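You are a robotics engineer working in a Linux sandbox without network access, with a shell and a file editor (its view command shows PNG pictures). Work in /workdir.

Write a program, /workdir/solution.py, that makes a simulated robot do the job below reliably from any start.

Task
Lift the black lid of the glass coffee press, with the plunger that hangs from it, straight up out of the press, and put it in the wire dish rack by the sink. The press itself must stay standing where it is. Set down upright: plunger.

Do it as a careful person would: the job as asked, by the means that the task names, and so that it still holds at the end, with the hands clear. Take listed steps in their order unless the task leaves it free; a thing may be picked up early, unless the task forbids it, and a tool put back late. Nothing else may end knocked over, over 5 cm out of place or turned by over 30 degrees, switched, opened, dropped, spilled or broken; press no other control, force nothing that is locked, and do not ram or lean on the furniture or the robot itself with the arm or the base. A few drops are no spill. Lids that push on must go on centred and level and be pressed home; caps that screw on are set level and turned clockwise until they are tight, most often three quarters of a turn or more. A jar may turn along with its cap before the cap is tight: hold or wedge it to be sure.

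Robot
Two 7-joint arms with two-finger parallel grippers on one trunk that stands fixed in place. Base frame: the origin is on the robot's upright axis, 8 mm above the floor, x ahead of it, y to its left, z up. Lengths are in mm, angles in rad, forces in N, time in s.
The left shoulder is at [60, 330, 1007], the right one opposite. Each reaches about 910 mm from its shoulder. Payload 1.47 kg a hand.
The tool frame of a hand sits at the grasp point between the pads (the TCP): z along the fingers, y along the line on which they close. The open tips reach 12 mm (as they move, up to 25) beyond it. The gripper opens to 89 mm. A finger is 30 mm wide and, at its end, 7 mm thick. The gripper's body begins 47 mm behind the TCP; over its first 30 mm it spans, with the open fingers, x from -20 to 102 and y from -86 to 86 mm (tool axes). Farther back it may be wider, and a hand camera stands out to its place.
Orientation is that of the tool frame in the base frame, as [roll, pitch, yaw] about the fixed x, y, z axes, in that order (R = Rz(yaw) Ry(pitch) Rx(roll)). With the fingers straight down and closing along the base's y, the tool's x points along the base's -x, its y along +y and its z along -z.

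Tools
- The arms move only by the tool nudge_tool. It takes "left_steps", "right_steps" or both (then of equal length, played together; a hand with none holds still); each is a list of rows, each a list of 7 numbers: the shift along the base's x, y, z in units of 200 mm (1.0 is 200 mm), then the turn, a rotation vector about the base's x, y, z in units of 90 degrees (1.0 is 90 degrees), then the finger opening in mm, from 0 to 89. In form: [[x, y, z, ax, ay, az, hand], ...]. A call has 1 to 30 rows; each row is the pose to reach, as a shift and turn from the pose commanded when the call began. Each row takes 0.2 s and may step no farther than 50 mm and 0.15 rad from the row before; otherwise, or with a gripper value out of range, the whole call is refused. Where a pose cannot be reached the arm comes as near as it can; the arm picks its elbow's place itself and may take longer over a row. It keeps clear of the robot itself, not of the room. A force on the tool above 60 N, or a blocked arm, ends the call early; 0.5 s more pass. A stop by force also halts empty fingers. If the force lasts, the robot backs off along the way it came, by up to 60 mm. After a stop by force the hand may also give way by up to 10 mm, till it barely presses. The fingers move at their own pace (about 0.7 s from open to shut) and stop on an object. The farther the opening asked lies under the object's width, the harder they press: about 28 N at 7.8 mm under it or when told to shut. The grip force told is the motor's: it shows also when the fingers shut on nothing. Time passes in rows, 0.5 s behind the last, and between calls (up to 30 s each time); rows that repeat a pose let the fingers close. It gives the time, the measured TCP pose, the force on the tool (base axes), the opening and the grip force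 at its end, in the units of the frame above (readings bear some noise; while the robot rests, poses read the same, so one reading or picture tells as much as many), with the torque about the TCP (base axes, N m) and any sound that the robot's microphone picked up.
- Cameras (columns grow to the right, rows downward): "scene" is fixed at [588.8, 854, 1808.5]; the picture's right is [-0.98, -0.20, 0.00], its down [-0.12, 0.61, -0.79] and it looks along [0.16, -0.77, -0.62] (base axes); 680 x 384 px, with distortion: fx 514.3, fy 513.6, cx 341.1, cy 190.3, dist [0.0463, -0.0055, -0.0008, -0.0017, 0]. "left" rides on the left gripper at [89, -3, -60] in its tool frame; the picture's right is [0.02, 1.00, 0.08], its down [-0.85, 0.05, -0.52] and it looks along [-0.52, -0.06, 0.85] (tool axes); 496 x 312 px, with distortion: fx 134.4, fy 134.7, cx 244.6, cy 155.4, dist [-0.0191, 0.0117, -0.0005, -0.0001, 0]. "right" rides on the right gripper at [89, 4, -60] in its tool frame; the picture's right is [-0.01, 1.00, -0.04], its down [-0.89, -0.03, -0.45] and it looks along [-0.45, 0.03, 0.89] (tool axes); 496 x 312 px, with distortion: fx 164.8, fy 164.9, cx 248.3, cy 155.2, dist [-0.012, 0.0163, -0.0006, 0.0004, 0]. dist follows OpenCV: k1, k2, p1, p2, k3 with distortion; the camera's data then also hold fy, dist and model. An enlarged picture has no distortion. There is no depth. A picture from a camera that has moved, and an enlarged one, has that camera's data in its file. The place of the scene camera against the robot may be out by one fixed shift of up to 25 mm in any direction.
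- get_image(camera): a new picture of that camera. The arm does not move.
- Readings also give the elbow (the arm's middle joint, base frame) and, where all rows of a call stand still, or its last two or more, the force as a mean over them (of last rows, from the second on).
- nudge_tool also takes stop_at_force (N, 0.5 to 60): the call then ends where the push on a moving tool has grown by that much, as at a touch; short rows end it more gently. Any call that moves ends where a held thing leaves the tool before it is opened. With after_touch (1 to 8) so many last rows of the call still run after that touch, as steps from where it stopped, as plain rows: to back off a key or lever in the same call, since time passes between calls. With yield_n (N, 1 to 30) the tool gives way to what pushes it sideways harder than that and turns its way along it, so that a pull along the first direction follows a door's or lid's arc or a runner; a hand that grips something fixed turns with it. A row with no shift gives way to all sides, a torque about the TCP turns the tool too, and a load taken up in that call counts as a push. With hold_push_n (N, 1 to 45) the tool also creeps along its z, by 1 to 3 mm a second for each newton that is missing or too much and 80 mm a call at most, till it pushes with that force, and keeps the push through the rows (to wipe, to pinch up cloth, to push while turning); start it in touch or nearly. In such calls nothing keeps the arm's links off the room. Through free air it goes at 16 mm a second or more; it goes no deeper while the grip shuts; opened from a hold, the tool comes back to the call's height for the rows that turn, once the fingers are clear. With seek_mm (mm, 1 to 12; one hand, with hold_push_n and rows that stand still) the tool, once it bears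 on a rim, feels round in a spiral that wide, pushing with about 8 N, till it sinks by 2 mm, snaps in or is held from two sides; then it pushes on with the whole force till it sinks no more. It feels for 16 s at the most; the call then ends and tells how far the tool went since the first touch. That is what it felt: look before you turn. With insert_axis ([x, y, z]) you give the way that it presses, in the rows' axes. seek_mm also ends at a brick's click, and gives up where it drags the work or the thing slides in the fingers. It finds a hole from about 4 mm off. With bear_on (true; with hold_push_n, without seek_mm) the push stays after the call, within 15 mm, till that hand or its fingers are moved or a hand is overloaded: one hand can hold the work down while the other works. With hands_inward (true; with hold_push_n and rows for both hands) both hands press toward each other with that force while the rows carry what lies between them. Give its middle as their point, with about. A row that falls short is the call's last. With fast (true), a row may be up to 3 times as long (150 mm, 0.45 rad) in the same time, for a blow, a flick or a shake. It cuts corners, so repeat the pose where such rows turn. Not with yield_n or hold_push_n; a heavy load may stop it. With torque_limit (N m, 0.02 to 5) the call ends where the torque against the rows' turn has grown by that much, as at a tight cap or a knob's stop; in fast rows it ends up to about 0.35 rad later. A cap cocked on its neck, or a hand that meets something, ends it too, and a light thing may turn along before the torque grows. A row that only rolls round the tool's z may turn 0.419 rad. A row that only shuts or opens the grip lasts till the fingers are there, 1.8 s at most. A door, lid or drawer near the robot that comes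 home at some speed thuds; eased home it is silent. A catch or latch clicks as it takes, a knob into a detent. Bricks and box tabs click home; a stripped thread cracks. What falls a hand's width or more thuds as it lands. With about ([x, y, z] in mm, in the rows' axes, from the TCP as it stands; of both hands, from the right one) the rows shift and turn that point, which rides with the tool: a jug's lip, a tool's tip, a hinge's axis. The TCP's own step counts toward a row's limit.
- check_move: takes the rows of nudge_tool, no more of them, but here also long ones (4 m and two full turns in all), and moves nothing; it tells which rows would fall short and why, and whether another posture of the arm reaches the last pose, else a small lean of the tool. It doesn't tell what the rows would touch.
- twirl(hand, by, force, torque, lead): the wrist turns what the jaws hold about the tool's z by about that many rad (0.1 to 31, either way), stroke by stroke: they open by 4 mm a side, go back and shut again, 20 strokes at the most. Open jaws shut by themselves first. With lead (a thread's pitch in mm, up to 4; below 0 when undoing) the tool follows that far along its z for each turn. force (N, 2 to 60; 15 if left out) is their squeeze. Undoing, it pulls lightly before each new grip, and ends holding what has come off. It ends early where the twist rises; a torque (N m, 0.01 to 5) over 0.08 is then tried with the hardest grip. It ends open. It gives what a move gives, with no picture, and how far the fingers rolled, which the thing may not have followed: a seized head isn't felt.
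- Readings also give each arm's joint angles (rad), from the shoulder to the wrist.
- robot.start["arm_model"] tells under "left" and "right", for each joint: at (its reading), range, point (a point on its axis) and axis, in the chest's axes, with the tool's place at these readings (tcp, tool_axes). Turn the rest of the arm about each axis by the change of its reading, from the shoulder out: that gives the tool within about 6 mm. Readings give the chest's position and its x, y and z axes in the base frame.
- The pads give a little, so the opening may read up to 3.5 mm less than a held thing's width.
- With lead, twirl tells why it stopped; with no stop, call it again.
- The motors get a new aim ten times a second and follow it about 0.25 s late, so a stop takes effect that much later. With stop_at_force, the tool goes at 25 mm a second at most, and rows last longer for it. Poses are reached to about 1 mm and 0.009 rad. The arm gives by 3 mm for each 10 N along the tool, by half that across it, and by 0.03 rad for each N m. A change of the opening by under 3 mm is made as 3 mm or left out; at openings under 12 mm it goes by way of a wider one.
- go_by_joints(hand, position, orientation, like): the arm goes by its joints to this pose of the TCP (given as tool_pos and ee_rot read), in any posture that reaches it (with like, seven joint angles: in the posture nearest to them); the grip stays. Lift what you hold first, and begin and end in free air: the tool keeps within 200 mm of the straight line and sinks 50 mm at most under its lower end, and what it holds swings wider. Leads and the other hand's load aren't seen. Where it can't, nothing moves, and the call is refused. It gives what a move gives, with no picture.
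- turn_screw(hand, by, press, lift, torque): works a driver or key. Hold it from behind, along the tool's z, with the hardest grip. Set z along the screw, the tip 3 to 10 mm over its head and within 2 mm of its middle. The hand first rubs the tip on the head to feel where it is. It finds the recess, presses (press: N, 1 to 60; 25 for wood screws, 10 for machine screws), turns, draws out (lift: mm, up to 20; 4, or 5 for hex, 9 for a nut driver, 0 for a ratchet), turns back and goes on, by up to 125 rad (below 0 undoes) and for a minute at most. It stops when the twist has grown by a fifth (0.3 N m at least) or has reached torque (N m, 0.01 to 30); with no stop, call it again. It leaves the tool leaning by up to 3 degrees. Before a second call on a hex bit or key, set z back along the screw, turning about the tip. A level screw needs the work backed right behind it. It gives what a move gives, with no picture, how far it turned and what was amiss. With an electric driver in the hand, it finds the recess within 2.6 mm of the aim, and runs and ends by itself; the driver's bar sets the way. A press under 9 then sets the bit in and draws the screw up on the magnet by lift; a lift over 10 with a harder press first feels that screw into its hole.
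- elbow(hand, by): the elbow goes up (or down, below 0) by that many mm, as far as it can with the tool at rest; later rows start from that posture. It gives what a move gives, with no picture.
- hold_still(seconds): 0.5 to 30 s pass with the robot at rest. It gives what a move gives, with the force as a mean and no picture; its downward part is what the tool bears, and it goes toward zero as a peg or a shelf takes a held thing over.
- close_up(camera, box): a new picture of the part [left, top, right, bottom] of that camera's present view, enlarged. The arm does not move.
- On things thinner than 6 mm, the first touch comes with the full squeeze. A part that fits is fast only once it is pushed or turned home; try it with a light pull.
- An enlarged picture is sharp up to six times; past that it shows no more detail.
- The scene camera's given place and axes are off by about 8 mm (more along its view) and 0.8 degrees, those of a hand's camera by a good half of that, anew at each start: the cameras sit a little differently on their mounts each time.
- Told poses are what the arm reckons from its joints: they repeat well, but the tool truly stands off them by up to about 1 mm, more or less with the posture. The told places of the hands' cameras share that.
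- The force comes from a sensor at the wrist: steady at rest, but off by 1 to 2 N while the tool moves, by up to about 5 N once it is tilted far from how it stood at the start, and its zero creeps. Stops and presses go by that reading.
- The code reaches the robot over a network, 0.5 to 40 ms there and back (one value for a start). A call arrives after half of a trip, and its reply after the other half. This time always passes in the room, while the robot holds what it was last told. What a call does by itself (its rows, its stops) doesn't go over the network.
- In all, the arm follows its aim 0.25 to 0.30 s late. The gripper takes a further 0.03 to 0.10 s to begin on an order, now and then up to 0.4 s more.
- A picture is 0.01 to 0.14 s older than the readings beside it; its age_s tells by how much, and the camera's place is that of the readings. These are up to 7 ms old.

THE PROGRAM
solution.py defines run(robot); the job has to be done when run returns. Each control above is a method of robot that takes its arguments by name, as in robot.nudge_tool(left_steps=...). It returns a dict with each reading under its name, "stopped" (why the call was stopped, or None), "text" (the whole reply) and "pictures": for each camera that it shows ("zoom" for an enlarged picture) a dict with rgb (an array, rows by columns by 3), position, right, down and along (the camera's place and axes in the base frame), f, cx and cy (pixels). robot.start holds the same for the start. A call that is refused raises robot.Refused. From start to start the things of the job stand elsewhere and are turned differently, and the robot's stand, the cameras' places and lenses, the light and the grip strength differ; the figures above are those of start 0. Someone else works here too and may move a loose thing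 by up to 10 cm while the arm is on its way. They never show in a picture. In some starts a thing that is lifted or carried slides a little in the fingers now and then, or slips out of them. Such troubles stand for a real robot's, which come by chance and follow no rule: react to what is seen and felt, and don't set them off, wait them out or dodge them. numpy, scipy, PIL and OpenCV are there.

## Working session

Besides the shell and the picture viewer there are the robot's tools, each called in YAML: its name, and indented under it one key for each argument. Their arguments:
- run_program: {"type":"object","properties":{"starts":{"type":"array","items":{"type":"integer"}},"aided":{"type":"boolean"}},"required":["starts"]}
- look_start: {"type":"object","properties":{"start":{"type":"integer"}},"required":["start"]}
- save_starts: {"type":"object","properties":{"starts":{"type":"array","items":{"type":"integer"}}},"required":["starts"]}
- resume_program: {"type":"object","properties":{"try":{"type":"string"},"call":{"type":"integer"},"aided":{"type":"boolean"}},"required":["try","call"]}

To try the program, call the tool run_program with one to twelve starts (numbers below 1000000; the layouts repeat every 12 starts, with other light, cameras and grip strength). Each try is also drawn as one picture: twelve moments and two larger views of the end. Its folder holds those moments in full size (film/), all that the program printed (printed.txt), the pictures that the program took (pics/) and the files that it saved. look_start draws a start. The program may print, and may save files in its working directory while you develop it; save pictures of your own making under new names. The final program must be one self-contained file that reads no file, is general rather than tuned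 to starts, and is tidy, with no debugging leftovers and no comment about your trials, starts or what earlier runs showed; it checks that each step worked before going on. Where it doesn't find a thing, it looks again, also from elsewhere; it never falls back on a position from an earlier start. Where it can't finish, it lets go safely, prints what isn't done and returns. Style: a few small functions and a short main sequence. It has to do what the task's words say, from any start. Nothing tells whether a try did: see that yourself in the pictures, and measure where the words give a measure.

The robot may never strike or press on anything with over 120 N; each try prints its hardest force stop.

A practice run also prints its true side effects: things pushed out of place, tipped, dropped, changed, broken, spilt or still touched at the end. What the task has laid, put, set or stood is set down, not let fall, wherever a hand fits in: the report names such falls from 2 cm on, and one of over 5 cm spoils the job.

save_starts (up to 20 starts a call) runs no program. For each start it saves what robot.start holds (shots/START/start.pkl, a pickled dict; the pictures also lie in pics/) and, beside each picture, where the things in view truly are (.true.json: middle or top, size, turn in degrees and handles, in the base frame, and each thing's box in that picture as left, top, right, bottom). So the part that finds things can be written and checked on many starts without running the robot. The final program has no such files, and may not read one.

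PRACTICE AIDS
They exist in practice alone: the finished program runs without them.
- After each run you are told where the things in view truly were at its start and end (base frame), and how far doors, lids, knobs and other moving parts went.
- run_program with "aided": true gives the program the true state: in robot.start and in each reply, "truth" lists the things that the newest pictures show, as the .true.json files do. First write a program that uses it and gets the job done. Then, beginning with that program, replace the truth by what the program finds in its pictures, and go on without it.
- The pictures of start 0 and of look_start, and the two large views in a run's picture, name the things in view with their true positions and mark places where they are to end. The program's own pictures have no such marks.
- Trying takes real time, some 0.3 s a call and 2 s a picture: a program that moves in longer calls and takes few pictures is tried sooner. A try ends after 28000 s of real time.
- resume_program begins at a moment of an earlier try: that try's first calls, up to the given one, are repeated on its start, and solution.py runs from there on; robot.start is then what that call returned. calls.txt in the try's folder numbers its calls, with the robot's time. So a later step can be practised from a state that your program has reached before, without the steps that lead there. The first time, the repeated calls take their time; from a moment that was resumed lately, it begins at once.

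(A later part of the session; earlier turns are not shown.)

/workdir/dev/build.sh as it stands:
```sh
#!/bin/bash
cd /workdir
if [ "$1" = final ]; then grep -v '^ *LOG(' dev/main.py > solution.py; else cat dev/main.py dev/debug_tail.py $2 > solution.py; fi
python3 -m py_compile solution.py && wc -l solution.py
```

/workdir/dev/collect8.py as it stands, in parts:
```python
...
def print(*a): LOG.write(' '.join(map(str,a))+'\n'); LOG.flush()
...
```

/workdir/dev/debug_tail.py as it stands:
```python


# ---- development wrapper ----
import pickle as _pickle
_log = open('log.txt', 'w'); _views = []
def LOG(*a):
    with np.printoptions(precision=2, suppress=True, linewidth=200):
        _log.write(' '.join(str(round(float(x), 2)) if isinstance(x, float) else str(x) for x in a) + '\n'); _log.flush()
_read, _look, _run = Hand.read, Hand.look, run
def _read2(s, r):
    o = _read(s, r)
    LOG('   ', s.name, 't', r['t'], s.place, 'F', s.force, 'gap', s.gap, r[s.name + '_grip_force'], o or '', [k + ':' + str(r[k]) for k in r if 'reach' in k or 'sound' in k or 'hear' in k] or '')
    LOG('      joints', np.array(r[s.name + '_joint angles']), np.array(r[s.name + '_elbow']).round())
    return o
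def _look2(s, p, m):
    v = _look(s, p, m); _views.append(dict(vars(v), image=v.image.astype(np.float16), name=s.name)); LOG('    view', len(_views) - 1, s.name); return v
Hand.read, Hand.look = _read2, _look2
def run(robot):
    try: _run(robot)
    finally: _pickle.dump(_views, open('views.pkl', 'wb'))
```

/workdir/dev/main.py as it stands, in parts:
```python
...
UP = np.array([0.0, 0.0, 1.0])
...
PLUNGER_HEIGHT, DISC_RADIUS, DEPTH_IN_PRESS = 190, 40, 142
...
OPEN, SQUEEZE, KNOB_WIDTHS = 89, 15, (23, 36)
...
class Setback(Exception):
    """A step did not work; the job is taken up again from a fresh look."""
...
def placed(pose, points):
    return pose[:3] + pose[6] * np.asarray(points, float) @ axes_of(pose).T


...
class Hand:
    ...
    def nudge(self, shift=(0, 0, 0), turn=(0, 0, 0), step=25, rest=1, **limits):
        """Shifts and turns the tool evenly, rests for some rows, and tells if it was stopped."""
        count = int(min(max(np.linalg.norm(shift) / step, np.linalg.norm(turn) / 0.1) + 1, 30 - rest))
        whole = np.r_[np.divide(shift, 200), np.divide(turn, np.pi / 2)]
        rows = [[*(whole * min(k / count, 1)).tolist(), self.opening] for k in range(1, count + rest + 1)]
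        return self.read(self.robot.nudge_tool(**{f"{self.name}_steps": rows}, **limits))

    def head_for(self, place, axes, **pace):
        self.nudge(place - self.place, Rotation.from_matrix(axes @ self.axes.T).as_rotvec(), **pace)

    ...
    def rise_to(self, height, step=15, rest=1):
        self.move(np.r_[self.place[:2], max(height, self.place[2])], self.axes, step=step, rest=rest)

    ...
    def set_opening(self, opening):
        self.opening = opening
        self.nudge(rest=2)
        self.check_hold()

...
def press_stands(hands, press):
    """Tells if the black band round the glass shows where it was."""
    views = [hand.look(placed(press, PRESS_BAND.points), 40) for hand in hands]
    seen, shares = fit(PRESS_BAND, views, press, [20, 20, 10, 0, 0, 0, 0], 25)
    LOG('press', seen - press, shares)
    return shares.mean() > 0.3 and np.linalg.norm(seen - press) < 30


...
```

```bash
cd /workdir && for d in runs/024_*; do echo $d; grep -E '^(lid|near|over|press)' $d/log.txt | sed -E 's/^lid (left|right) \[[^]]*\]/lid/; s/ +/ /g' | cut -c1-110; done
```

```text
runs/024_start36
lid [ 745.89 194.72 1072.64 -0. 0. 0. 0.99] [0.8 0.86]
near [ 745.7 194.08 1074.99 0. 0. 0. 0.99] [0.6 0.81 0.87]
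over [ 2.46 -0.57 0. 0. 0. 0. 0. ] [0.67]
lid [ 745.4 196.5 1072.6 -0. 0. 0. 0.99] [0.82 0.84]
near [ 745.35 196.06 1075.13 0. 0. 0. 0.99] [0.56 0.83 0.85]
over [ 2.59 -0.57 0. 0. 0. 0. 0. ] [0.67]
lid [ 761.04 -229.61 1063.78 -0. -0. 0. 0.99] [0.95 0.91]
press [ 34.69 -14.73 -16.02 0. 0. 0. 0. ] [0.55 0.2 ]
press [ -9.22 -19.95 -5.58 0. 0. 0. 0. ] [0.27 0.28]
press [ 0.45 -13.28 -32.6 0. 0. 0. 0. ] [0.48 0.4 ]
press [ -1.34 -38.67 -37.41 0. 0. 0. 0. ] [0.37 0.53]
press [-0.15 -0.95 -0.29 0. 0. 0. 0. ] [0.7 0.67]
runs/024_start37
lid [ 726.47 233.95 1082.97 -0. -0. 0. 1.03] [0.86 0.74]
near [ 725.5 233.71 1080.97 0. 0. 0. 1.03] [0.52 0.87 0.74]
over [ 0.06 -0.29 0. 0. 0. 0. 0. ] [0.87]
lid [ 726.02 234.1 1083.14 -0. -0. 0. 1.03] [0.86 0.76]
near [ 725.36 234.09 1081.3 0. 0. 0. 1.03] [0.56 0.85 0.76]
over [ 0.06 -0.69 0. 0. 0. 0. 0. ] [0.87]
lid [ 867.07 -234.9 1075.63 -0. 0. 0. 1.02] [0.98 0.82]
press [ 13.07 -24.26 -8.52 0. 0. 0. 0. ] [0.5 0.33]
press [-10.14 -27.29 2.18 0. 0. 0. 0. ] [0.15 0.32]
press [ -7.38 -13.84 -27.78 0. 0. 0. 0. ] [0.57 0.37]
press [59.6 1.9 3.42 0. 0. 0. 0. ] [0.42 0.15]
press [ 0.67 -1.32 -1.25 0. 0. 0. 0. ] [0.72 0.58]
runs/024_start38
lid [ 736.77 178.98 1079.2 0. 0. 0. 1.01] [0.83 0.75]
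near [ 735.65 178.04 1081.51 0. 0. 0. 1.01] [0.61 0.83 0.73]
over [0.67 0.66 0. 0. 0. 0. 0. ] [0.84]
lid [ 736.68 178.99 1079.42 0.01 -0. 0. 1.01] [0.84 0.73]
near [ 735.89 177.94 1081.4 0. 0. 0. 1.01] [0.6 0.83 0.74]
over [0.64 0.68 0. 0. 0. 0. 0. ] [0.86]
lid [ 825.95 -248.71 1072.48 0.01 0. 0. 1.01] [0.97 0.91]
press [ 38.87 -2.36 -20.55 0. 0. 0. 0. ] [0.5 0.25]
press [-13.72 -5.39 -6.34 0. 0. 0. 0. ] [0.15 0.27]
press [-22.75 14.58 -17.69 0. 0. 0. 0. ] [0.28 0.3 ]
press [-37.92 -5.98 -13.34 0. 0. 0. 0. ] [0.22 0.08]
press [ 0.22 -0.72 -1.14 0. 0. 0. 0. ] [0.73 0.7 ]
runs/024_start39
lid [ 738.32 310.31 1084.93 0. 0. 0. 1.03] [0.96 0.83]
near [ 736.72 309.17 1085.73 0. 0. 0. 1.03] [0.68 0.95 0.8 ]
over [ 1.7 -1.24 0. 0. 0. 0. 0. ] [0.53]
lid [ 738.42 311.99 1085.59 0. 0. 0. 1.03] [0.93 0.8 ]
near [ 736.69 311.12 1085.71 0. 0. 0. 1.03] [0.67 0.92 0.79]
over [ 1.72 -1.56 0. 0. 0. 0. 0. ] [0.62]
lid [ 818.66 36.25 1076.46 0. 0. 0. 1.03] [0.8 0.94]
press [ 19.32 -21.7 -9.5 0. 0. 0. 0. ] [0.18 0.28]
press [-21.03 -27.93 -1.27 0. 0. 0. 0. ] [0.27 0.33]
press [-22.47 -19.85 -20.09 0. 0. 0. 0. ] [0.3 0.37]
press [ 46.03 -28.27 2.44 0. 0. 0. 0. ] [0.42 0.18]
press [ 0.67 -3.04 -1.34 0. 0. 0. 0. ] [0.73 0.57]
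runs/024_start40
lid [ 738.94 217.33 1102.59 0. -0. 0. 1.07] [0.87 0.67]
near [ 737.82 218.19 1103.84 0. 0. 0. 1.07] [0.71 0.86 0.66]
over [0.86 0.8 0. 0. 0. 0. 0. ] [0.6]
lid [ 738.6 215.16 1102.06 0. -0. 0. 1.07] [0.88 0.67]
near [ 737.34 216.99 1104.23 0. 0. 0. 1.07] [0.68 0.87 0.66]
over [0.44 0.92 0. 0. 0. 0. 0. ] [0.58]
lid [ 780.73 -130.68 1093.43 -0. -0. 0. 1.06] [0.87 0.78]
press [-10.5 -25.58 3.56 0. 0. 0. 0. ] [0.43 0.23]
press [-13.22 23.54 -26.35 0. 0. 0. 0. ] [0.15 0.28]
press [-32.93 -17.9 -20.63 0. 0. 0. 0. ] [0.32 0.4 ]
press [26.45 6.16 25.65 0. 0. 0. 0. ] [0.32 0.33]
press [ 1.05 0.96 -1.57 0. 0. 0. 0. ] [0.68 0.68]
runs/024_start41
lid [ 759.39 256.19 1079.75 0. 0.01 0. 1.01] [0.81 0.76]
near [ 759.15 255.35 1080.4 0. 0. 0. 1.01] [0.49 0.81 0.72]
over [-1.55 -0.13 0. 0. 0. 0. 0. ] [0.61]
lid [ 758.54 255.94 1079.55 0. 0.01 0. 1.01] [0.85 0.73]
near [ 756.63 256. 1081.49 0. 0. 0. 1.01] [0.52 0.85 0.72]
over [ 0.17 -0.28 0. 0. 0. 0. 0. ] [0.59]
lid [ 822.44 -97.49 1068.92 -0. 0. 0. 1.01] [0.88 0.83]
press [ 35.15 -31.01 -13.24 0. 0. 0. 0. ] [0.08 0.38]
press [ 7.55 -25.45 -14.07 0. 0. 0. 0. ] [0.15 0.25]
press [ -5.86 -18.05 -22.43 0. 0. 0. 0. ] [0.13 0.23]
press [ 41.52 -23.21 6.55 0. 0. 0. 0. ] [0.42 0.18]
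press [-0.92 0.41 0.53 0. 0. 0. 0. ] [0.8 0.68]
```

```bash
cd /workdir && sed -i 's/return shares.mean() > 0.3 and np.linalg.norm(seen - press) < 30/return shares.mean() > 0.48 and np.linalg.norm(seen - press) < 30/' dev/main.py && cat > dev/inj1.py <<'E'


_pick_up, _done = pick_up, []
def pick_up(hand, watcher, rack, plunger, view_before):
    if not _done:
        _done.append(1)
        hand.set_opening(SQUEEZE)
        hand.rise_to(hand.place[2] + 40)
        ang = (plunger[0] * 1000) % 6.283
        foot = placed(plunger, -PLUNGER_HEIGHT * UP) + 40 * UP
        R = Rotation.from_rotvec(0.29 * np.array([np.cos(ang), np.sin(ang), 0])).as_matrix()
        hand.head_for(foot + R @ (hand.place - foot), R @ hand.axes, step=5, stop_at_force=1.5)
        hand.nudge(-50 * UP, step=4, rest=0, stop_at_force=1.5)
        print('injected', round(ang, 2), (hand.place - plunger[:3]).round())
        raise Setback('injected')
    return _pick_up(hand, watcher, rack, plunger, view_before)
_st = straighten
def straighten(hand, plunger):
    print('straighten', plunger.round(2))
    _st(hand, plunger)
E
dev/build.sh dbg dev/inj1.py
```

```text
723 solution.py
```

run_program:
  starts: [42,43,44,45]
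  aided: true

```text
start 42: the program ran to its end; ended at 124 s after 83 calls; force stops 0; side effects: none; picture: runs/025_start42/film.png
truly, at the start (base frame, mm): plunger middle [689.0, 256.0, 989.0], turned -93.0 degrees; dish rack middle [787.0, -179.0, 913.0], turned 22.0 degrees; coffee press middle [688.0, 230.0, 953.0], turned -93.0 degrees
truly, at the end (base frame, mm): plunger middle [715.0, -275.0, 980.0], turned -128.0 degrees; dish rack middle [787.0, -179.0, 913.0], turned 22.0 degrees; coffee press middle [688.0, 230.0, 954.0], turned -93.0 degrees; cooker back right knob middle [507.0, 368.0, 807.0], turned to 180.0 degrees (shut 180.0, open 0.0); cooker back left knob middle [507.0, 459.0, 807.0], turned to 180.0 degrees (shut 180.0, open 0.0); cooker front right knob middle [507.0, 277.0, 807.0], turned to 180.0 degrees (shut 180.0, open 0.0); cooker front left knob middle [508.0, 550.0, 807.0], turned to 180.0 degrees (shut 180.0, open 0.0); cooker oven dial middle [506.0, 185.0, 807.0], turned to -0.0 degrees (shut 0.0, open 260.0)
truly, parts that move: cooker back right knob turns from 180 (shut) to 0 (open) degrees: 180 at the start, 180 to 180 on the way, 180 at the end; cooker back left knob turns from 180 (shut) to 0 (open) degrees: 180 at the start, 180 to 180 on the way, 180 at the end; cooker front right knob turns from 180 (shut) to 0 (open) degrees: 180 at the start, 180 to 180 on the way, 180 at the end; cooker front left knob turns from 180 (shut) to 0 (open) degrees: 180 at the start, 180 to 180 on the way, 180 at the end; cooker oven dial turns from 0 (shut) to 260 (open) degrees: -0 at the start, -0 to -0 on the way, -0 at the end; galley sink tap spout turns from 0 (shut) to 60 (open) degrees: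 0 at the start, 0 to 0 on the way, 0 at the end
injected 3.14 [-7. 52.  0.]
Starting over: injected.
The plunger stands upright in the dish rack.
Done.

start 43: the program ran to its end; ended at 120 s after 83 calls; force stops 0; side effects: none; picture: runs/025_start43/film.png
truly, at the start (base frame, mm): plunger middle [732.0, 176.0, 988.0], turned -86.0 degrees; dish rack middle [765.0, -210.0, 916.0], turned 91.0 degrees; coffee press middle [733.0, 151.0, 954.0], turned -86.0 degrees
truly, at the end (base frame, mm): plunger middle [829.0, -124.0, 980.0], turned -105.0 degrees; dish rack middle [765.0, -210.0, 916.0], turned 91.0 degrees; coffee press middle [733.0, 149.0, 954.0], turned -86.0 degrees; cooker back left knob middle [561.0, 415.0, 810.0], turned to 180.0 degrees (shut 180.0, open 0.0); cooker back right knob middle [558.0, 323.0, 810.0], turned to 180.0 degrees (shut 180.0, open 0.0); cooker front left knob middle [565.0, 506.0, 810.0], turned to 180.0 degrees (shut 180.0, open 0.0); cooker front right knob middle [555.0, 232.0, 810.0], turned to 180.0 degrees (shut 180.0, open 0.0); cooker oven dial middle [551.0, 141.0, 810.0], turned to 0.0 degrees (shut 0.0, open 260.0)
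truly, parts that move: cooker back left knob turns from 180 (shut) to 0 (open) degrees: 180 at the start, 180 to 180 on the way, 180 at the end; cooker back right knob turns from 180 (shut) to 0 (open) degrees: 180 at the start, 180 to 180 on the way, 180 at the end; cooker front left knob turns from 180 (shut) to 0 (open) degrees: 180 at the start, 180 to 180 on the way, 180 at the end; cooker front right knob turns from 180 (shut) to 0 (open) degrees: 180 at the start, 180 to 180 on the way, 180 at the end; cooker oven dial turns from 0 (shut) to 260 (open) degrees: 0 at the start, 0 to 0 on the way, 0 at the end
injected 2.54 [21. 44. -1.]
Starting over: injected.
The plunger stands upright in the dish rack.
Done.

start 44: the program ran to its end; ended at 251 s after 179 calls; force stops 0; side effects: none; picture: runs/025_start44/film.png
truly, at the start (base frame, mm): plunger middle [711.0, 224.0, 982.0], turned -101.0 degrees; dish rack middle [818.0, -231.0, 911.0], turned -175.0 degrees; coffee press middle [706.0, 200.0, 948.0], turned -101.0 degrees
truly, at the end (base frame, mm): plunger middle [786.0, -165.0, 974.0], turned -132.0 degrees; dish rack middle [818.0, -231.0, 911.0], turned -175.0 degrees; coffee press middle [705.0, 196.0, 948.0], turned -102.0 degrees; cooker back right knob middle [540.0, 358.0, 805.0], turned to 180.0 degrees (shut 180.0, open 0.0); cooker back left knob middle [546.0, 450.0, 805.0], turned to 180.0 degrees (shut 180.0, open 0.0); cooker front right knob middle [534.0, 267.0, 805.0], turned to 180.0 degrees (shut 180.0, open 0.0); cooker front left knob middle [551.0, 541.0, 805.0], turned to 180.0 degrees (shut 180.0, open 0.0); cooker oven dial middle [529.0, 176.0, 805.0], turned to 0.0 degrees (shut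 0.0, open 260.0)
truly, parts that move: cooker back right knob turns from 180 (shut) to 0 (open) degrees: 180 at the start, 180 to 180 on the way, 180 at the end; cooker back left knob turns from 180 (shut) to 0 (open) degrees: 180 at the start, 180 to 180 on the way, 180 at the end; cooker front right knob turns from 180 (shut) to 0 (open) degrees: 180 at the start, 180 to 180 on the way, 180 at the end; cooker front left knob turns from 180 (shut) to 0 (open) degrees: 180 at the start, 180 to 180 on the way, 180 at the end; cooker oven dial turns from 0 (shut) to 260 (open) degrees: 0 at the start, 0 to 0 on the way, 0 at the end
injected 3.04 [-2. 51.  2.]
Starting over: injected.
straighten [7.23020e+02 1.64450e+02 1.09035e+03 2.90000e-01 7.00000e-02 0.00000e+00
 9.90000e-01]
The plunger stands upright in the dish rack.
Done.

start 45: the program ran to its end; ended at 118 s after 83 calls; force stops 0; side effects: none; picture: runs/025_start45/film.png
truly, at the start (base frame, mm): plunger middle [704.0, 201.0, 989.0], turned -96.0 degrees; dish rack middle [722.0, -253.0, 913.0], turned 176.0 degrees; coffee press middle [701.0, 176.0, 954.0], turned -96.0 degrees
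truly, at the end (base frame, mm): plunger middle [698.0, -185.0, 980.0], turned -124.0 degrees; dish rack middle [722.0, -253.0, 913.0], turned 176.0 degrees; coffee press middle [704.0, 176.0, 954.0], turned -96.0 degrees; cooker back left knob middle [527.0, 430.0, 807.0], turned to 180.0 degrees (shut 180.0, open 0.0); cooker back right knob middle [523.0, 338.0, 807.0], turned to 180.0 degrees (shut 180.0, open 0.0); cooker front left knob middle [531.0, 521.0, 807.0], turned to 180.0 degrees (shut 180.0, open 0.0); cooker front right knob middle [518.0, 247.0, 807.0], turned to 180.0 degrees (shut 180.0, open 0.0); cooker oven dial middle [514.0, 156.0, 807.0], turned to 0.0 degrees (shut 0.0, open 260.0)
truly, parts that move: cooker back left knob turns from 180 (shut) to 0 (open) degrees: 180 at the start, 180 to 180 on the way, 180 at the end; cooker back right knob turns from 180 (shut) to 0 (open) degrees: 180 at the start, 180 to 180 on the way, 180 at the end; cooker front left knob turns from 180 (shut) to 0 (open) degrees: 180 at the start, 180 to 180 on the way, 180 at the end; cooker front right knob turns from 180 (shut) to 0 (open) degrees: 180 at the start, 180 to 180 on the way, 180 at the end; cooker oven dial turns from 0 (shut) to 260 (open) degrees: 0 at the start, 0 to 0 on the way, 0 at the end
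injected 4.74 [-59.   0.  -2.]
Starting over: injected.
The plunger stands upright in the dish rack.
Done.
```

```bash
cd /workdir && grep -vE 'joints|view|shares|calib' runs/025_start44/log.txt | sed -E 's/ +/ /g' | cut -c1-150 | sed -n 8,125p
```

```text
 left t 13.5 [ 504.9 389.6 1074.8] F [-0.2 0.3 0.5] gap 88.8 0.0 
rack [ 818.39 -229.59 855.33 0. 0. 3.24 1. ] 0.72
rack again [ 818.64 -229.62 854.99 0. 0. 3.24 1. ] 0.77
lid left [ 719.43 221.08 1071.24] [ 710.84 225.7 1075.17 0. 0. 0. 0.99] [0.89 0.86]
spot False (np.float64(-14.698537468020712), array([ 786.51, -168.37, 1067.16]))
 left t 23.6 [ 505.2 389.8 1229.7] F [-0.1 -0.3 -0.1] gap 88.8 0.0 
 left t 27.4 [ 596.2 243.8 1230. ] F [-0.1 -0.3 0.3] gap 88.8 0.0 
 left t 29.4 [ 596.2 244.2 1082.5] F [-0.3 -0.3 0. ] gap 88.8 0.1 
near [ 709.32 225.23 1076.68 0. 0. 0. 0.99] [0.67 0.89 0.86]
 left t 31.3 [ 702.5 226.3 1069.1] F [ 0. 0.1 -0.2] gap 88.8 0.1 
over [5.18 3.76 0. 0. 0. 0. 0. ] [0.45]
 left t 32.9 [ 702.3 226.4 1069.1] F [ 0.1 -0.1 -0.2] gap 45.3 0.0 
 left t 35.8 [ 702.3 226.2 1061.6] F [0.1 0. 0.9] gap 45.3 0.1 stopped in row 11 (left hand): the force on the tool changed by as much as was asked; t
 left t 36.7 [ 702.4 226.2 1062.5] F [-0.1 -0.1 0.1] gap 45.3 0.1 
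 left t 38.3 [ 702.4 226.2 1063. ] F [0.1 0. 1.7] gap 28.8 27.4 
 left t 39.6 [ 702.3 226.3 1102.5] F [-0.2 -0.2 -0.6] gap 28.8 28.4 
 left t 42.6 [ 707.3 275.4 1094.7] F [-0.1 -0.3 -0.3] gap 28.8 27.8 
 left t 44.3 [ 707.4 276.2 1078.2] F [-0.4 0.6 0. ] gap 28.8 28.1 stopped in row 6 (left hand): the force on the tool changed by as much as was asked;
 left t 46.5 [ 707.2 276. 1233.1] F [-0.1 0. -0.5] gap 28.8 28.6 
 left t 47.9 [ 700.8 225.4 1232.9] F [ 0.1 0. -0.4] gap 28.8 28.7 
 left t 50.1 [ 700.7 226.2 1202.9] F [-0.1 -0.2 -0.1] gap 28.8 27.9 stopped in row 7 (left hand): the force on the tool changed by as much as was aske
lower stopped in row 7 (left hand): the force on the tool changed by as much as was asked; the commanded pose now lies on the row's line, as far along
 left t 51.3 [ 701.1 226.2 1233.3] F [ 0.1 -0.1 -1. ] gap 28.8 27.6 
 left t 52.2 [ 697.7 226.8 1232.2] F [-0.1 -0.1 -0.9] gap 28.8 27.9 
 left t 54.4 [ 697.7 226.7 1203.1] F [ 0.1 -0.6 0.3] gap 28.8 27.5 stopped in row 6 (left hand): the force on the tool changed by as much as was asked
lower stopped in row 6 (left hand): the force on the tool changed by as much as was asked; the commanded pose now lies on the row's line, as far along
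 left t 55.5 [ 697.5 226.8 1233.5] F [-0.3 -0.1 -0.5] gap 28.8 28.6 
 left t 56.5 [ 701.5 222.7 1232. ] F [-0.2 -0.3 -0.8] gap 28.8 28.2 
 left t 58.6 [ 701.1 222.5 1202.9] F [0.2 0. 0.2] gap 28.8 27.6 stopped in row 7 (left hand): the force on the tool changed by as much as was asked; t
lower stopped in row 7 (left hand): the force on the tool changed by as much as was asked; the commanded pose now lies on the row's line, as far along
 left t 59.8 [ 701.4 222.6 1233.5] F [ 0. -0.1 -0.5] gap 28.8 27.8 
 left t 60.7 [ 701.6 230.6 1231.8] F [-0.1 -0.1 -0.8] gap 28.8 28.0 
 left t 62.9 [ 701.3 230.2 1203.6] F [ 0. -0.3 0.1] gap 28.8 27.9 stopped in row 6 (left hand): the force on the tool changed by as much as was asked;
lower stopped in row 6 (left hand): the force on the tool changed by as much as was asked; the commanded pose now lies on the row's line, as far along
 left t 64.0 [ 701.1 231. 1232.5] F [-0.2 -0.2 -0.6] gap 28.8 27.9 
 left t 65.2 [ 705.5 225.7 1232.8] F [-0.1 -0.3 -0.3] gap 28.8 27.6 
 left t 67.3 [ 705.3 225.8 1202.3] F [ 0.3 0. -0.1] gap 28.8 27.6 stopped in row 7 (left hand): the force on the tool changed by as much as was asked;
lower stopped in row 7 (left hand): the force on the tool changed by as much as was asked; the commanded pose now lies on the row's line, as far along
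 left t 68.5 [ 705.3 226. 1233. ] F [ 0.2 0.2 -0.5] gap 28.8 27.3 
 left t 69.5 [ 697.4 221.8 1233.1] F [-0.2 0.2 -0.6] gap 28.8 27.9 
 left t 71.7 [ 697.6 223. 1203.5] F [ 0.2 -0.2 0.2] gap 28.8 27.8 stopped in row 7 (left hand): the force on the tool changed by as much as was asked;
lower stopped in row 7 (left hand): the force on the tool changed by as much as was asked; the commanded pose now lies on the row's line, as far along
 left t 72.8 [ 698. 222.7 1232.8] F [-0.1 -0.3 -0.8] gap 28.8 28.1 
 left t 73.8 [ 697.2 230. 1232.6] F [-0.2 0.2 -0.6] gap 28.8 27.8 
 left t 75.9 [ 696.9 230.3 1204.4] F [0.3 0. 0.5] gap 28.8 27.5 stopped in row 6 (left hand): the force on the tool changed by as much as was asked; t
lower stopped in row 6 (left hand): the force on the tool changed by as much as was asked; the commanded pose now lies on the row's line, as far along
 left t 77.0 [ 697. 230.7 1232.9] F [-0.1 0.3 -0.6] gap 28.8 27.4 
 left t 78.0 [ 705.4 222.5 1233. ] F [ 0.3 -0.1 -0.3] gap 28.8 28.1 
 left t 80.1 [ 704.9 222.2 1203.6] F [0.3 0.2 0.2] gap 28.8 28.4 stopped in row 6 (left hand): the force on the tool changed by as much as was asked; 
lower stopped in row 6 (left hand): the force on the tool changed by as much as was asked; the commanded pose now lies on the row's line, as far along
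 left t 81.3 [ 705.3 222. 1233.2] F [ 0. 0.4 -0.4] gap 28.8 27.7 
 left t 82.2 [ 705.5 230.5 1232.7] F [-0.1 0.1 -0.9] gap 28.8 28.2 
 left t 84.3 [ 705.1 230.1 1204.3] F [0.2 0. 0.7] gap 28.8 28.1 stopped in row 6 (left hand): the force on the tool changed by as much as was asked; t
lower stopped in row 6 (left hand): the force on the tool changed by as much as was asked; the commanded pose now lies on the row's line, as far along
 left t 85.5 [ 705.4 231.3 1232.8] F [-0.4 0.3 -0.8] gap 28.8 27.8 
 left t 86.4 [ 693.9 225.3 1232.7] F [ 0.5 0.1 -0.7] gap 28.8 27.5 
 left t 88.5 [ 693.2 225.6 1205. ] F [ 0.2 -0.2 0.2] gap 28.8 27.4 stopped in row 6 (left hand): the force on the tool changed by as much as was asked
lower stopped in row 6 (left hand): the force on the tool changed by as much as was asked; the commanded pose now lies on the row's line, as far along
 left t 89.7 [ 693.8 225.4 1233. ] F [ 0. 0. -0.6] gap 28.8 27.7 
 left t 90.7 [ 701.6 218.8 1232.7] F [-0.1 -0.1 -0.7] gap 28.8 28.3 
 left t 92.8 [ 701.5 218.8 1203.1] F [ 0.3 -0.1 0.2] gap 28.8 27.7 stopped in row 6 (left hand): the force on the tool changed by as much as was asked
lower stopped in row 6 (left hand): the force on the tool changed by as much as was asked; the commanded pose now lies on the row's line, as far along
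 left t 93.9 [ 701.3 218.5 1232.9] F [ 0. -0.3 -0.9] gap 28.8 27.9 
 left t 95.0 [ 701.4 234.7 1233.4] F [ 0. -0.2 -1. ] gap 28.8 27.8 
 left t 97.0 [ 701.3 234.3 1204.4] F [ 0.1 -0.5 0.6] gap 28.8 27.9 stopped in row 6 (left hand): the force on the tool changed by as much as was asked
lower stopped in row 6 (left hand): the force on the tool changed by as much as was asked; the commanded pose now lies on the row's line, as far along
 left t 98.2 [ 701.6 235. 1232.6] F [ 0.2 0. -0.7] gap 28.8 28.4 
 left t 99.2 [ 709.7 226.7 1233. ] F [ 0. -0.5 -0.8] gap 28.8 27.9 
 left t 101.3 [ 708.6 226.2 1204.5] F [ 0.1 -0.2 0.4] gap 28.8 28.2 stopped in row 6 (left hand): the force on the tool changed by as much as was aske
lower stopped in row 6 (left hand): the force on the tool changed by as much as was asked; the commanded pose now lies on the row's line, as far along
 left t 102.4 [ 709.1 226.1 1233. ] F [ 0.2 -0.2 -0.9] gap 28.8 27.5 
 left t 103.4 [ 693.3 222.9 1232.6] F [ 0. -0.2 -0.9] gap 28.8 27.9 
 left t 105.5 [ 693. 222.9 1205.2] F [-0.2 -0.1 0.5] gap 28.8 27.8 stopped in row 6 (left hand): the force on the tool changed by as much as was asked
lower stopped in row 6 (left hand): the force on the tool changed by as much as was asked; the commanded pose now lies on the row's line, as far along
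 left t 106.6 [ 693.6 223. 1233. ] F [-0.2 0. -0.7] gap 28.8 27.7 
 left t 107.6 [ 693.3 230.4 1232.6] F [ 0. -0.5 -0.3] gap 28.8 27.1 
 left t 109.6 [ 692.9 230.5 1204.7] F [-0.1 -0.2 0.3] gap 28.8 28.1 stopped in row 6 (left hand): the force on the tool changed by as much as was aske
lower stopped in row 6 (left hand): the force on the tool changed by as much as was asked; the commanded pose now lies on the row's line, as far along
 left t 110.8 [ 693. 230. 1233.1] F [ 0.1 -0.1 -0.9] gap 28.8 27.4 
 left t 111.7 [ 697.5 218.4 1232.8] F [-0.3 -0.2 -0.8] gap 28.8 28.0 
 left t 113.8 [ 697.3 218.6 1204.6] F [ 0.4 -0.4 0.3] gap 28.8 28.7 stopped in row 6 (left hand): the force on the tool changed by as much as was aske
lower stopped in row 6 (left hand): the force on the tool changed by as much as was asked; the commanded pose now lies on the row's line, as far along
 left t 114.9 [ 697.9 219.4 1232.7] F [ 0.3 -0.3 -0.9] gap 28.8 28.3 
 left t 115.9 [ 697. 233.7 1233.4] F [ 0.4 -0.1 -0.4] gap 28.8 27.5 
 left t 118.0 [ 697.2 233.6 1204.1] F [-0.1 -0.1 0.4] gap 28.8 27.7 stopped in row 6 (left hand): the force on the tool changed by as much as was aske
lower stopped in row 6 (left hand): the force on the tool changed by as much as was asked; the commanded pose now lies on the row's line, as far along
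 left t 119.1 [ 696.9 233.9 1232.5] F [-0.1 0.1 -0.9] gap 28.8 28.2 
 left t 120.1 [ 705.4 218.6 1233. ] F [ 0. -0.2 -0.8] gap 28.8 27.5 
 left t 122.2 [ 705.6 218.3 1203.2] F [-0.2 -0.1 -0.2] gap 28.8 27.7 stopped in row 6 (left hand): the force on the tool changed by as much as was ask
lower stopped in row 6 (left hand): the force on the tool changed by as much as was asked; the commanded pose now lies on the row's line, as far along
 left t 123.4 [ 705.3 219. 1232.7] F [ 0.1 -0.1 -0.8] gap 28.8 28.0 
 left t 124.3 [ 705.8 233.7 1233.1] F [ 0.3 -0.1 -0.4] gap 28.8 27.9 
 left t 126.4 [ 705.8 234.3 1204.7] F [-0.2 -0.2 0.8] gap 28.8 27.9 stopped in row 6 (left hand): the force on the tool changed by as much as was aske
lower stopped in row 6 (left hand): the force on the tool changed by as much as was asked; the commanded pose now lies on the row's line, as far along
 left t 127.5 [ 706.1 234.3 1232.7] F [-0.1 -0.1 -0.7] gap 28.8 28.4 
 left t 128.6 [ 708.9 222.3 1232.5] F [ 0.1 0. -0.4] gap 28.8 27.9 
 left t 130.7 [ 708.2 222.3 1204.5] F [ 0. -0.2 0.3] gap 28.8 28.0 stopped in row 6 (left hand): the force on the tool changed by as much as was asked
lower stopped in row 6 (left hand): the force on the tool changed by as much as was asked; the commanded pose now lies on the row's line, as far along
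 left t 131.9 [ 709. 222.1 1233.1] F [-0.3 0. -0.5] gap 28.8 28.4 
 left t 133.0 [ 708.8 229.9 1232.2] F [-0.5 -0.2 -0.5] gap 28.8 27.6 
 left t 135.1 [ 709.6 230.1 1204.8] F [0.3 0. 0.5] gap 28.8 27.4 stopped in row 6 (left hand): the force on the tool changed by as much as was asked; 
lower stopped in row 6 (left hand): the force on the tool changed by as much as was asked; the commanded pose now lies on the row's line, as far along
 left t 136.2 [ 709.7 230.2 1232.6] F [-0.2 0.1 -0.7] gap 28.8 27.9 
 left t 137.2 [ 693. 218.7 1233.3] F [-0.1 0.2 -0.5] gap 28.8 28.4 
 left t 139.3 [ 692.7 218.5 1205.4] F [-0.4 0. 0.9] gap 28.8 27.4 stopped in row 6 (left hand): the force on the tool changed by as much as was asked;
lower stopped in row 6 (left hand): the force on the tool changed by as much as was asked; the commanded pose now lies on the row's line, as far along
 left t 140.5 [ 693.7 219.2 1232.9] F [-0.1 0.1 -0.3] gap 28.8 27.8 
 left t 141.4 [ 692.6 234.2 1233. ] F [-0.3 0. -0.7] gap 28.8 28.1 
 left t 143.5 [ 692.1 233.9 1204.8] F [-0.2 0.3 0.6] gap 28.8 28.2 stopped in row 6 (left hand): the force on the tool changed by as much as was asked
lower stopped in row 6 (left hand): the force on the tool changed by as much as was asked; the commanded pose now lies on the row's line, as far along
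 left t 144.7 [ 692.5 234.1 1233.1] F [-0.3 0. -0.9] gap 28.8 27.9 
 left t 145.8 [ 710. 219.4 1231.9] F [-0.6 0.1 -0.9] gap 28.8 28.0 
 left t 147.9 [ 709.2 218.6 1204.6] F [-0.3 -0.1 0.6] gap 28.8 27.8 stopped in row 6 (left hand): the force on the tool changed by as much as was aske
lower stopped in row 6 (left hand): the force on the tool changed by as much as was asked; the commanded pose now lies on the row's line, as far along
 left t 149.0 [ 709.6 218.5 1233.6] F [ 0.2 0.2 -0.7] gap 28.8 27.7 
 left t 150.0 [ 710. 235.1 1232. ] F [-0.1 0.1 -0.7] gap 28.8 28.4 
 left t 152.1 [ 709.3 234.4 1205. ] F [-0.3 -0.2 0.2] gap 28.5 27.8 stopped in row 6 (left hand): the force on the tool changed by as much as was aske
lower stopped in row 6 (left hand): the force on the tool changed by as much as was asked; the commanded pose now lies on the row's line, as far along
```

View /workdir/runs/025_start44/film.png

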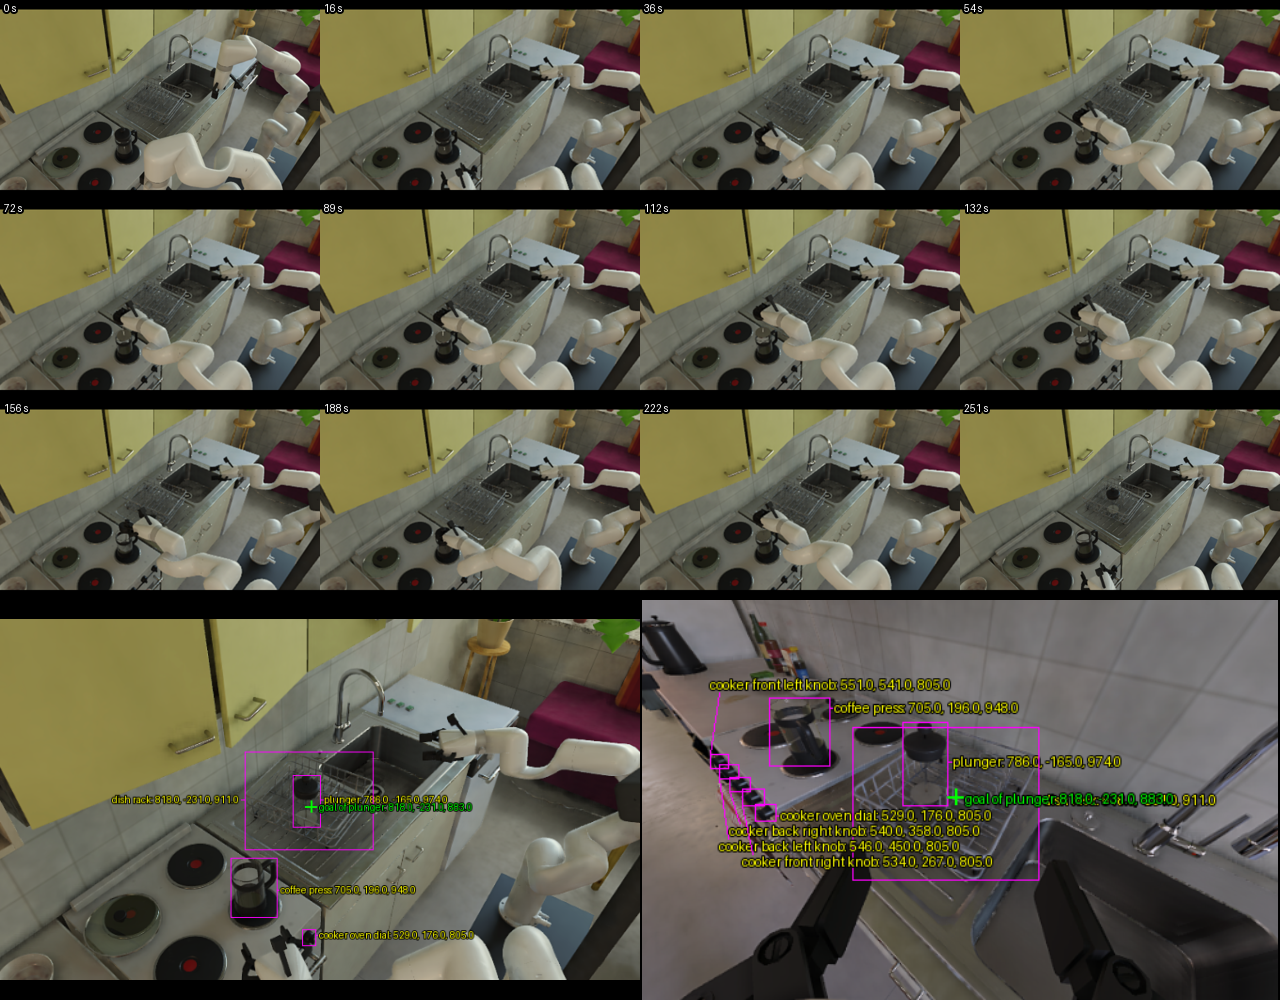

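```bash
cd /workdir && grep -vE 'joints|view|shares|calib' runs/025_start44/log.txt | sed -E 's/ +/ /g' | cut -c1-130 | sed -n 126,160p; sed -i "s/^        print('injected'/        hand.set_opening(OPEN)\n        print('injected'/; s/plunger.round(2))/plunger.round(2).tolist())/" dev/inj1.py && dev/build.sh dbg dev/inj1.py; ls runs/025_start44/film
```

```text
 left t 153.6 [ 709.2 234.4 1204.7] F [-0.2 -0.4 -0.4] gap 88.8 0.0 
 left t 155.4 [ 602.4 249.9 1226.5] F [-0.1 0.1 -0.2] gap 88.8 0.1 
 left t 156.3 [ 602.9 249.9 1230.4] F [ 0. -0.1 -0.5] gap 88.8 0.1 
 left t 159.2 [ 504.6 389.8 1230.5] F [-0.5 -0.2 -0.4] gap 88.8 0.2 
 left t 161.4 [ 504.9 390.3 1074.5] F [0. 0.1 0.2] gap 88.8 0.0 
rack again [ 818.83 -229.65 854.94 0. 0. 3.24 1. ] 0.74
lid left [ 752.47 143.33 1080.59] [ 723.66 164.93 1089.23 0.28 0.06 0. 0.99] [0.73 0.81]
spot False (np.float64(-15.745973022285808), array([ 786.67, -168.39, 1066.62]))
 left t 167.3 [ 505.1 390.6 1229.9] F [-0.1 -0.1 -0.1] gap 88.8 0.0 
 left t 170.3 [ 611.9 186.6 1229.9] F [-0.4 -0.2 0.1] gap 88.8 0.0 
 left t 172.1 [ 611.9 188.9 1111.5] F [0. 0.6 0.4] gap 88.8 0.0 
near [ 723.02 164.45 1090.35 0.29 0.07 0. 0.99] [0.62 0.71 0.82]
 left t 174.1 [ 714.7 169.9 1083.8] F [0.1 0. 0.2] gap 88.8 0.2 
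over [1.97 0.54 0. 0. 0. 0. 0. ] [0.4]
 left t 175.7 [ 714.5 170.1 1083.8] F [0.3 0.1 0.3] gap 44.4 0.1 
 left t 178.1 [ 714.9 169.6 1077.8] F [0.1 0. 0.7] gap 44.4 0.1 stopped in row 9 (left hand): the force on the tool changed by as 
 left t 179.1 [ 714.6 169.5 1079. ] F [-0.2 0.2 0.3] gap 44.4 0.1 
 left t 180.7 [ 714.7 169.3 1079.2] F [-0.2 -0.2 0.9] gap 28.8 27.7 
 left t 183.6 [ 702.3 219.3 1094.4] F [-0.2 0. -0.8] gap 28.8 27.4 
 left t 186.2 [ 702.2 219.7 1063.8] F [-0.2 -0.1 0.7] gap 28.8 27.5 stopped in row 10 (left hand): the force on the tool changed b
 left t 187.9 [ 702.1 219.7 1063.6] F [ 0. -0.1 0.1] gap 88.8 0.0 
 left t 189.7 [ 596.1 238.1 1085.8] F [-0.1 0.3 0. ] gap 88.8 0.1 
 left t 191.7 [ 596.6 237.9 1230.2] F [-0.3 0. -0.2] gap 88.8 0.0 
 left t 195.8 [ 504.9 390.1 1229.7] F [0.4 0. 0. ] gap 88.8 0.0 
 left t 197.9 [ 504.8 389.6 1075. ] F [-0.3 0.4 0.3] gap 88.8 0.0 
rack again [ 818.26 -229.86 854.89 0. 0. 3.24 1. ] 0.76
lid left [ 717.57 216.51 1071.14] [ 709.71 219.5 1074.96 0. 0. 0. 0.99] [0.88 0.88]
spot False (np.float64(-14.691883314636243), array([ 786.18, -168.55, 1066.83]))
 left t 203.4 [ 505.1 389.9 1230.1] F [-0.6 0. -0.3] gap 88.8 0.0 
 left t 206.4 [ 595.7 238.7 1229.7] F [-0.3 0.1 -0.1] gap 88.8 0.1 
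 left t 208.4 [ 594.9 238.8 1082.8] F [-0.2 0.3 0.1] gap 88.8 0.0 
near [ 708.08 219.56 1076.94 0. 0. 0. 0.99] [0.7 0.87 0.88]
 left t 210.3 [ 700.9 221.3 1069.1] F [-0.1 0.3 0.1] gap 88.8 0.0 
over [ 1.07 -0.67 0. 0. 0. 0. 0. ] [0.57]
 left t 211.9 [ 700.2 220.8 1069.2] F [-0.1 0.1 0.3] gap 45.3 0.1 
724 solution.py
00_0s.png
01_16s.png
02_36s.png
03_54s.png
04_72s.png
05_89s.png
06_112s.png
07_132s.png
08_156s.png
09_188s.png
10_222s.png
11_251s.png
```

run_program:
  starts: [42,43,45,46,47]
  aided: true

```text
start 42: the program ran to its end; ended at 151 s after 105 calls; force stops 0; side effects: none; picture: runs/026_start42/film.png
truly, at the start (base frame, mm): plunger middle [689.0, 256.0, 989.0], turned -93.0 degrees; dish rack middle [787.0, -179.0, 913.0], turned 22.0 degrees; coffee press middle [688.0, 230.0, 953.0], turned -93.0 degrees
truly, at the end (base frame, mm): plunger middle [709.0, -280.0, 980.0], turned -125.0 degrees; dish rack middle [787.0, -179.0, 913.0], turned 22.0 degrees; coffee press middle [687.0, 230.0, 954.0], turned -93.0 degrees; cooker back right knob middle [507.0, 368.0, 807.0], turned to 180.0 degrees (shut 180.0, open 0.0); cooker back left knob middle [507.0, 459.0, 807.0], turned to 180.0 degrees (shut 180.0, open 0.0); cooker front right knob middle [507.0, 277.0, 807.0], turned to 180.0 degrees (shut 180.0, open 0.0); cooker front left knob middle [508.0, 550.0, 807.0], turned to 180.0 degrees (shut 180.0, open 0.0); cooker oven dial middle [506.0, 185.0, 807.0], turned to -0.0 degrees (shut 0.0, open 260.0)
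truly, parts that move: cooker back right knob turns from 180 (shut) to 0 (open) degrees: 180 at the start, 180 to 180 on the way, 180 at the end; cooker back left knob turns from 180 (shut) to 0 (open) degrees: 180 at the start, 180 to 180 on the way, 180 at the end; cooker front right knob turns from 180 (shut) to 0 (open) degrees: 180 at the start, 180 to 180 on the way, 180 at the end; cooker front left knob turns from 180 (shut) to 0 (open) degrees: 180 at the start, 180 to 180 on the way, 180 at the end; cooker oven dial turns from 0 (shut) to 260 (open) degrees: -0 at the start, -0 to -0 on the way, -0 at the end; galley sink tap spout turns from 0 (shut) to 60 (open) degrees: 0 at the start, 0 to 0 on the way, 0 at the end
injected 5.82 [-30. -45.  -1.]
Starting over: injected.
straighten [665.73, 202.09, 1102.68, 0.26, -0.12, 0.0, 1.03]
The plunger stands upright in the dish rack.
Done.

start 43: the program ran to its end; ended at 143 s after 105 calls; force stops 0; side effects: none; picture: runs/026_start43/film.png
truly, at the start (base frame, mm): plunger middle [732.0, 176.0, 988.0], turned -86.0 degrees; dish rack middle [765.0, -210.0, 916.0], turned 91.0 degrees; coffee press middle [733.0, 151.0, 954.0], turned -86.0 degrees
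truly, at the end (base frame, mm): plunger middle [830.0, -122.0, 980.0], turned -98.0 degrees; dish rack middle [765.0, -210.0, 916.0], turned 91.0 degrees; coffee press middle [734.0, 151.0, 954.0], turned -85.0 degrees; cooker back left knob middle [561.0, 415.0, 810.0], turned to 180.0 degrees (shut 180.0, open 0.0); cooker back right knob middle [558.0, 323.0, 810.0], turned to 180.0 degrees (shut 180.0, open 0.0); cooker front left knob middle [565.0, 506.0, 810.0], turned to 180.0 degrees (shut 180.0, open 0.0); cooker front right knob middle [555.0, 232.0, 810.0], turned to 180.0 degrees (shut 180.0, open 0.0); cooker oven dial middle [551.0, 141.0, 810.0], turned to 0.0 degrees (shut 0.0, open 260.0)
truly, parts that move: cooker back left knob turns from 180 (shut) to 0 (open) degrees: 180 at the start, 180 to 180 on the way, 180 at the end; cooker back right knob turns from 180 (shut) to 0 (open) degrees: 180 at the start, 180 to 180 on the way, 180 at the end; cooker front left knob turns from 180 (shut) to 0 (open) degrees: 180 at the start, 180 to 180 on the way, 180 at the end; cooker front right knob turns from 180 (shut) to 0 (open) degrees: 180 at the start, 180 to 180 on the way, 180 at the end; cooker oven dial turns from 0 (shut) to 260 (open) degrees: 0 at the start, 0 to 0 on the way, 0 at the end
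injected 5.26 [-50. -24.  -3.]
Starting over: injected.
straighten [685.56, 147.58, 1099.27, 0.14, -0.25, 0.0, 0.99]
The plunger stands upright in the dish rack.
Done.

start 45: the program ran to its end; ended at 146 s after 105 calls; force stops 0; side effects: none; picture: runs/026_start45/film.png
truly, at the start (base frame, mm): plunger middle [704.0, 201.0, 989.0], turned -96.0 degrees; dish rack middle [722.0, -253.0, 913.0], turned 176.0 degrees; coffee press middle [701.0, 176.0, 954.0], turned -96.0 degrees
truly, at the end (base frame, mm): plunger middle [698.0, -185.0, 980.0], turned -121.0 degrees; dish rack middle [722.0, -253.0, 913.0], turned 176.0 degrees; coffee press middle [697.0, 175.0, 954.0], turned -95.0 degrees; cooker back left knob middle [527.0, 430.0, 807.0], turned to 180.0 degrees (shut 180.0, open 0.0); cooker back right knob middle [523.0, 338.0, 807.0], turned to 180.0 degrees (shut 180.0, open 0.0); cooker front left knob middle [531.0, 521.0, 807.0], turned to 180.0 degrees (shut 180.0, open 0.0); cooker front right knob middle [518.0, 247.0, 807.0], turned to 180.0 degrees (shut 180.0, open 0.0); cooker oven dial middle [514.0, 156.0, 807.0], turned to 0.0 degrees (shut 0.0, open 260.0)
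truly, parts that move: cooker back left knob turns from 180 (shut) to 0 (open) degrees: 180 at the start, 180 to 180 on the way, 180 at the end; cooker back right knob turns from 180 (shut) to 0 (open) degrees: 180 at the start, 180 to 180 on the way, 180 at the end; cooker front left knob turns from 180 (shut) to 0 (open) degrees: 180 at the start, 180 to 180 on the way, 180 at the end; cooker front right knob turns from 180 (shut) to 0 (open) degrees: 180 at the start, 180 to 180 on the way, 180 at the end; cooker oven dial turns from 0 (shut) to 260 (open) degrees: 0 at the start, 0 to 0 on the way, 0 at the end
injected 1.71 [43.  9.  3.]
Starting over: injected.
straighten [759.99, 208.92, 1098.08, -0.05, 0.29, 0.0, 1.02]
The plunger stands upright in the dish rack.
Done.

start 46: the program ran to its end; ended at 151 s after 105 calls; force stops 0; side effects: none; picture: runs/026_start46/film.png
truly, at the start (base frame, mm): plunger middle [724.0, 223.0, 998.0], turned -92.0 degrees; dish rack middle [853.0, -192.0, 920.0], turned -154.0 degrees; coffee press middle [723.0, 196.0, 962.0], turned -92.0 degrees
truly, at the end (base frame, mm): plunger middle [808.0, -135.0, 989.0], turned -114.0 degrees; dish rack middle [853.0, -192.0, 920.0], turned -154.0 degrees; coffee press middle [722.0, 197.0, 962.0], turned -92.0 degrees; cooker back left knob middle [535.0, 411.0, 814.0], turned to 180.0 degrees (shut 180.0, open 0.0); cooker back right knob middle [541.0, 320.0, 814.0], turned to 180.0 degrees (shut 180.0, open 0.0); cooker front left knob middle [529.0, 502.0, 814.0], turned to 180.0 degrees (shut 180.0, open 0.0); cooker front right knob middle [547.0, 229.0, 814.0], turned to 180.0 degrees (shut 180.0, open 0.0); cooker oven dial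 middle [553.0, 138.0, 814.0], turned to 0.0 degrees (shut 0.0, open 260.0); pot lid middle [894.0, 485.0, 900.0], turned 143.0 degrees
truly, parts that move: cooker back left knob turns from 180 (shut) to 0 (open) degrees: 180 at the start, 180 to 180 on the way, 180 at the end; cooker back right knob turns from 180 (shut) to 0 (open) degrees: 180 at the start, 180 to 180 on the way, 180 at the end; cooker front left knob turns from 180 (shut) to 0 (open) degrees: 180 at the start, 180 to 180 on the way, 180 at the end; cooker front right knob turns from 180 (shut) to 0 (open) degrees: 180 at the start, 180 to 180 on the way, 180 at the end; cooker oven dial turns from 0 (shut) to 260 (open) degrees: 0 at the start, 0 to 0 on the way, 0 at the end
injected 2.81 [ 9. 51. -0.]
Starting over: injected.
straighten [746.8, 279.85, 1111.08, -0.27, 0.12, 0.0, 1.05]
The plunger stands upright in the dish rack.
Done.

start 47: the program ran to its end; ended at 147 s after 105 calls; force stops 0; side effects: none; picture: runs/026_start47/film.png
truly, at the start (base frame, mm): plunger middle [754.0, 283.0, 991.0], turned -96.0 degrees; dish rack middle [855.0, -82.0, 911.0], turned -11.0 degrees; coffee press middle [751.0, 256.0, 954.0], turned -96.0 degrees
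truly, at the end (base frame, mm): plunger middle [808.0, -147.0, 981.0], turned -126.0 degrees; dish rack middle [855.0, -82.0, 911.0], turned -11.0 degrees; coffee press middle [751.0, 256.0, 954.0], turned -96.0 degrees; cooker back right knob middle [550.0, 414.0, 805.0], turned to 180.0 degrees (shut 180.0, open 0.0); cooker front right knob middle [558.0, 323.0, 805.0], turned to 180.0 degrees (shut 180.0, open 0.0); cooker back left knob middle [542.0, 505.0, 805.0], turned to 180.0 degrees (shut 180.0, open 0.0); cooker oven dial middle [567.0, 232.0, 805.0], turned to 0.0 degrees (shut 0.0, open 260.0); cooker front left knob middle [534.0, 596.0, 805.0], turned to 180.0 degrees (shut 180.0, open 0.0)
truly, parts that move: cooker back right knob turns from 180 (shut) to 0 (open) degrees: 180 at the start, 180 to 180 on the way, 180 at the end; cooker front right knob turns from 180 (shut) to 0 (open) degrees: 180 at the start, 180 to 180 on the way, 180 at the end; cooker back left knob turns from 180 (shut) to 0 (open) degrees: 180 at the start, 180 to 180 on the way, 180 at the end; cooker oven dial turns from 0 (shut) to 260 (open) degrees: 0 at the start, 0 to 0 on the way, 0 at the end; cooker front left knob turns from 180 (shut) to 0 (open) degrees: 180 at the start, 180 to 180 on the way, 180 at the end
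injected 1.75 [44. 10.  2.]
Starting over: injected.
straighten [812.4, 294.86, 1105.32, -0.07, 0.28, 0.0, 1.06]
The plunger stands upright in the dish rack.
Done.
```

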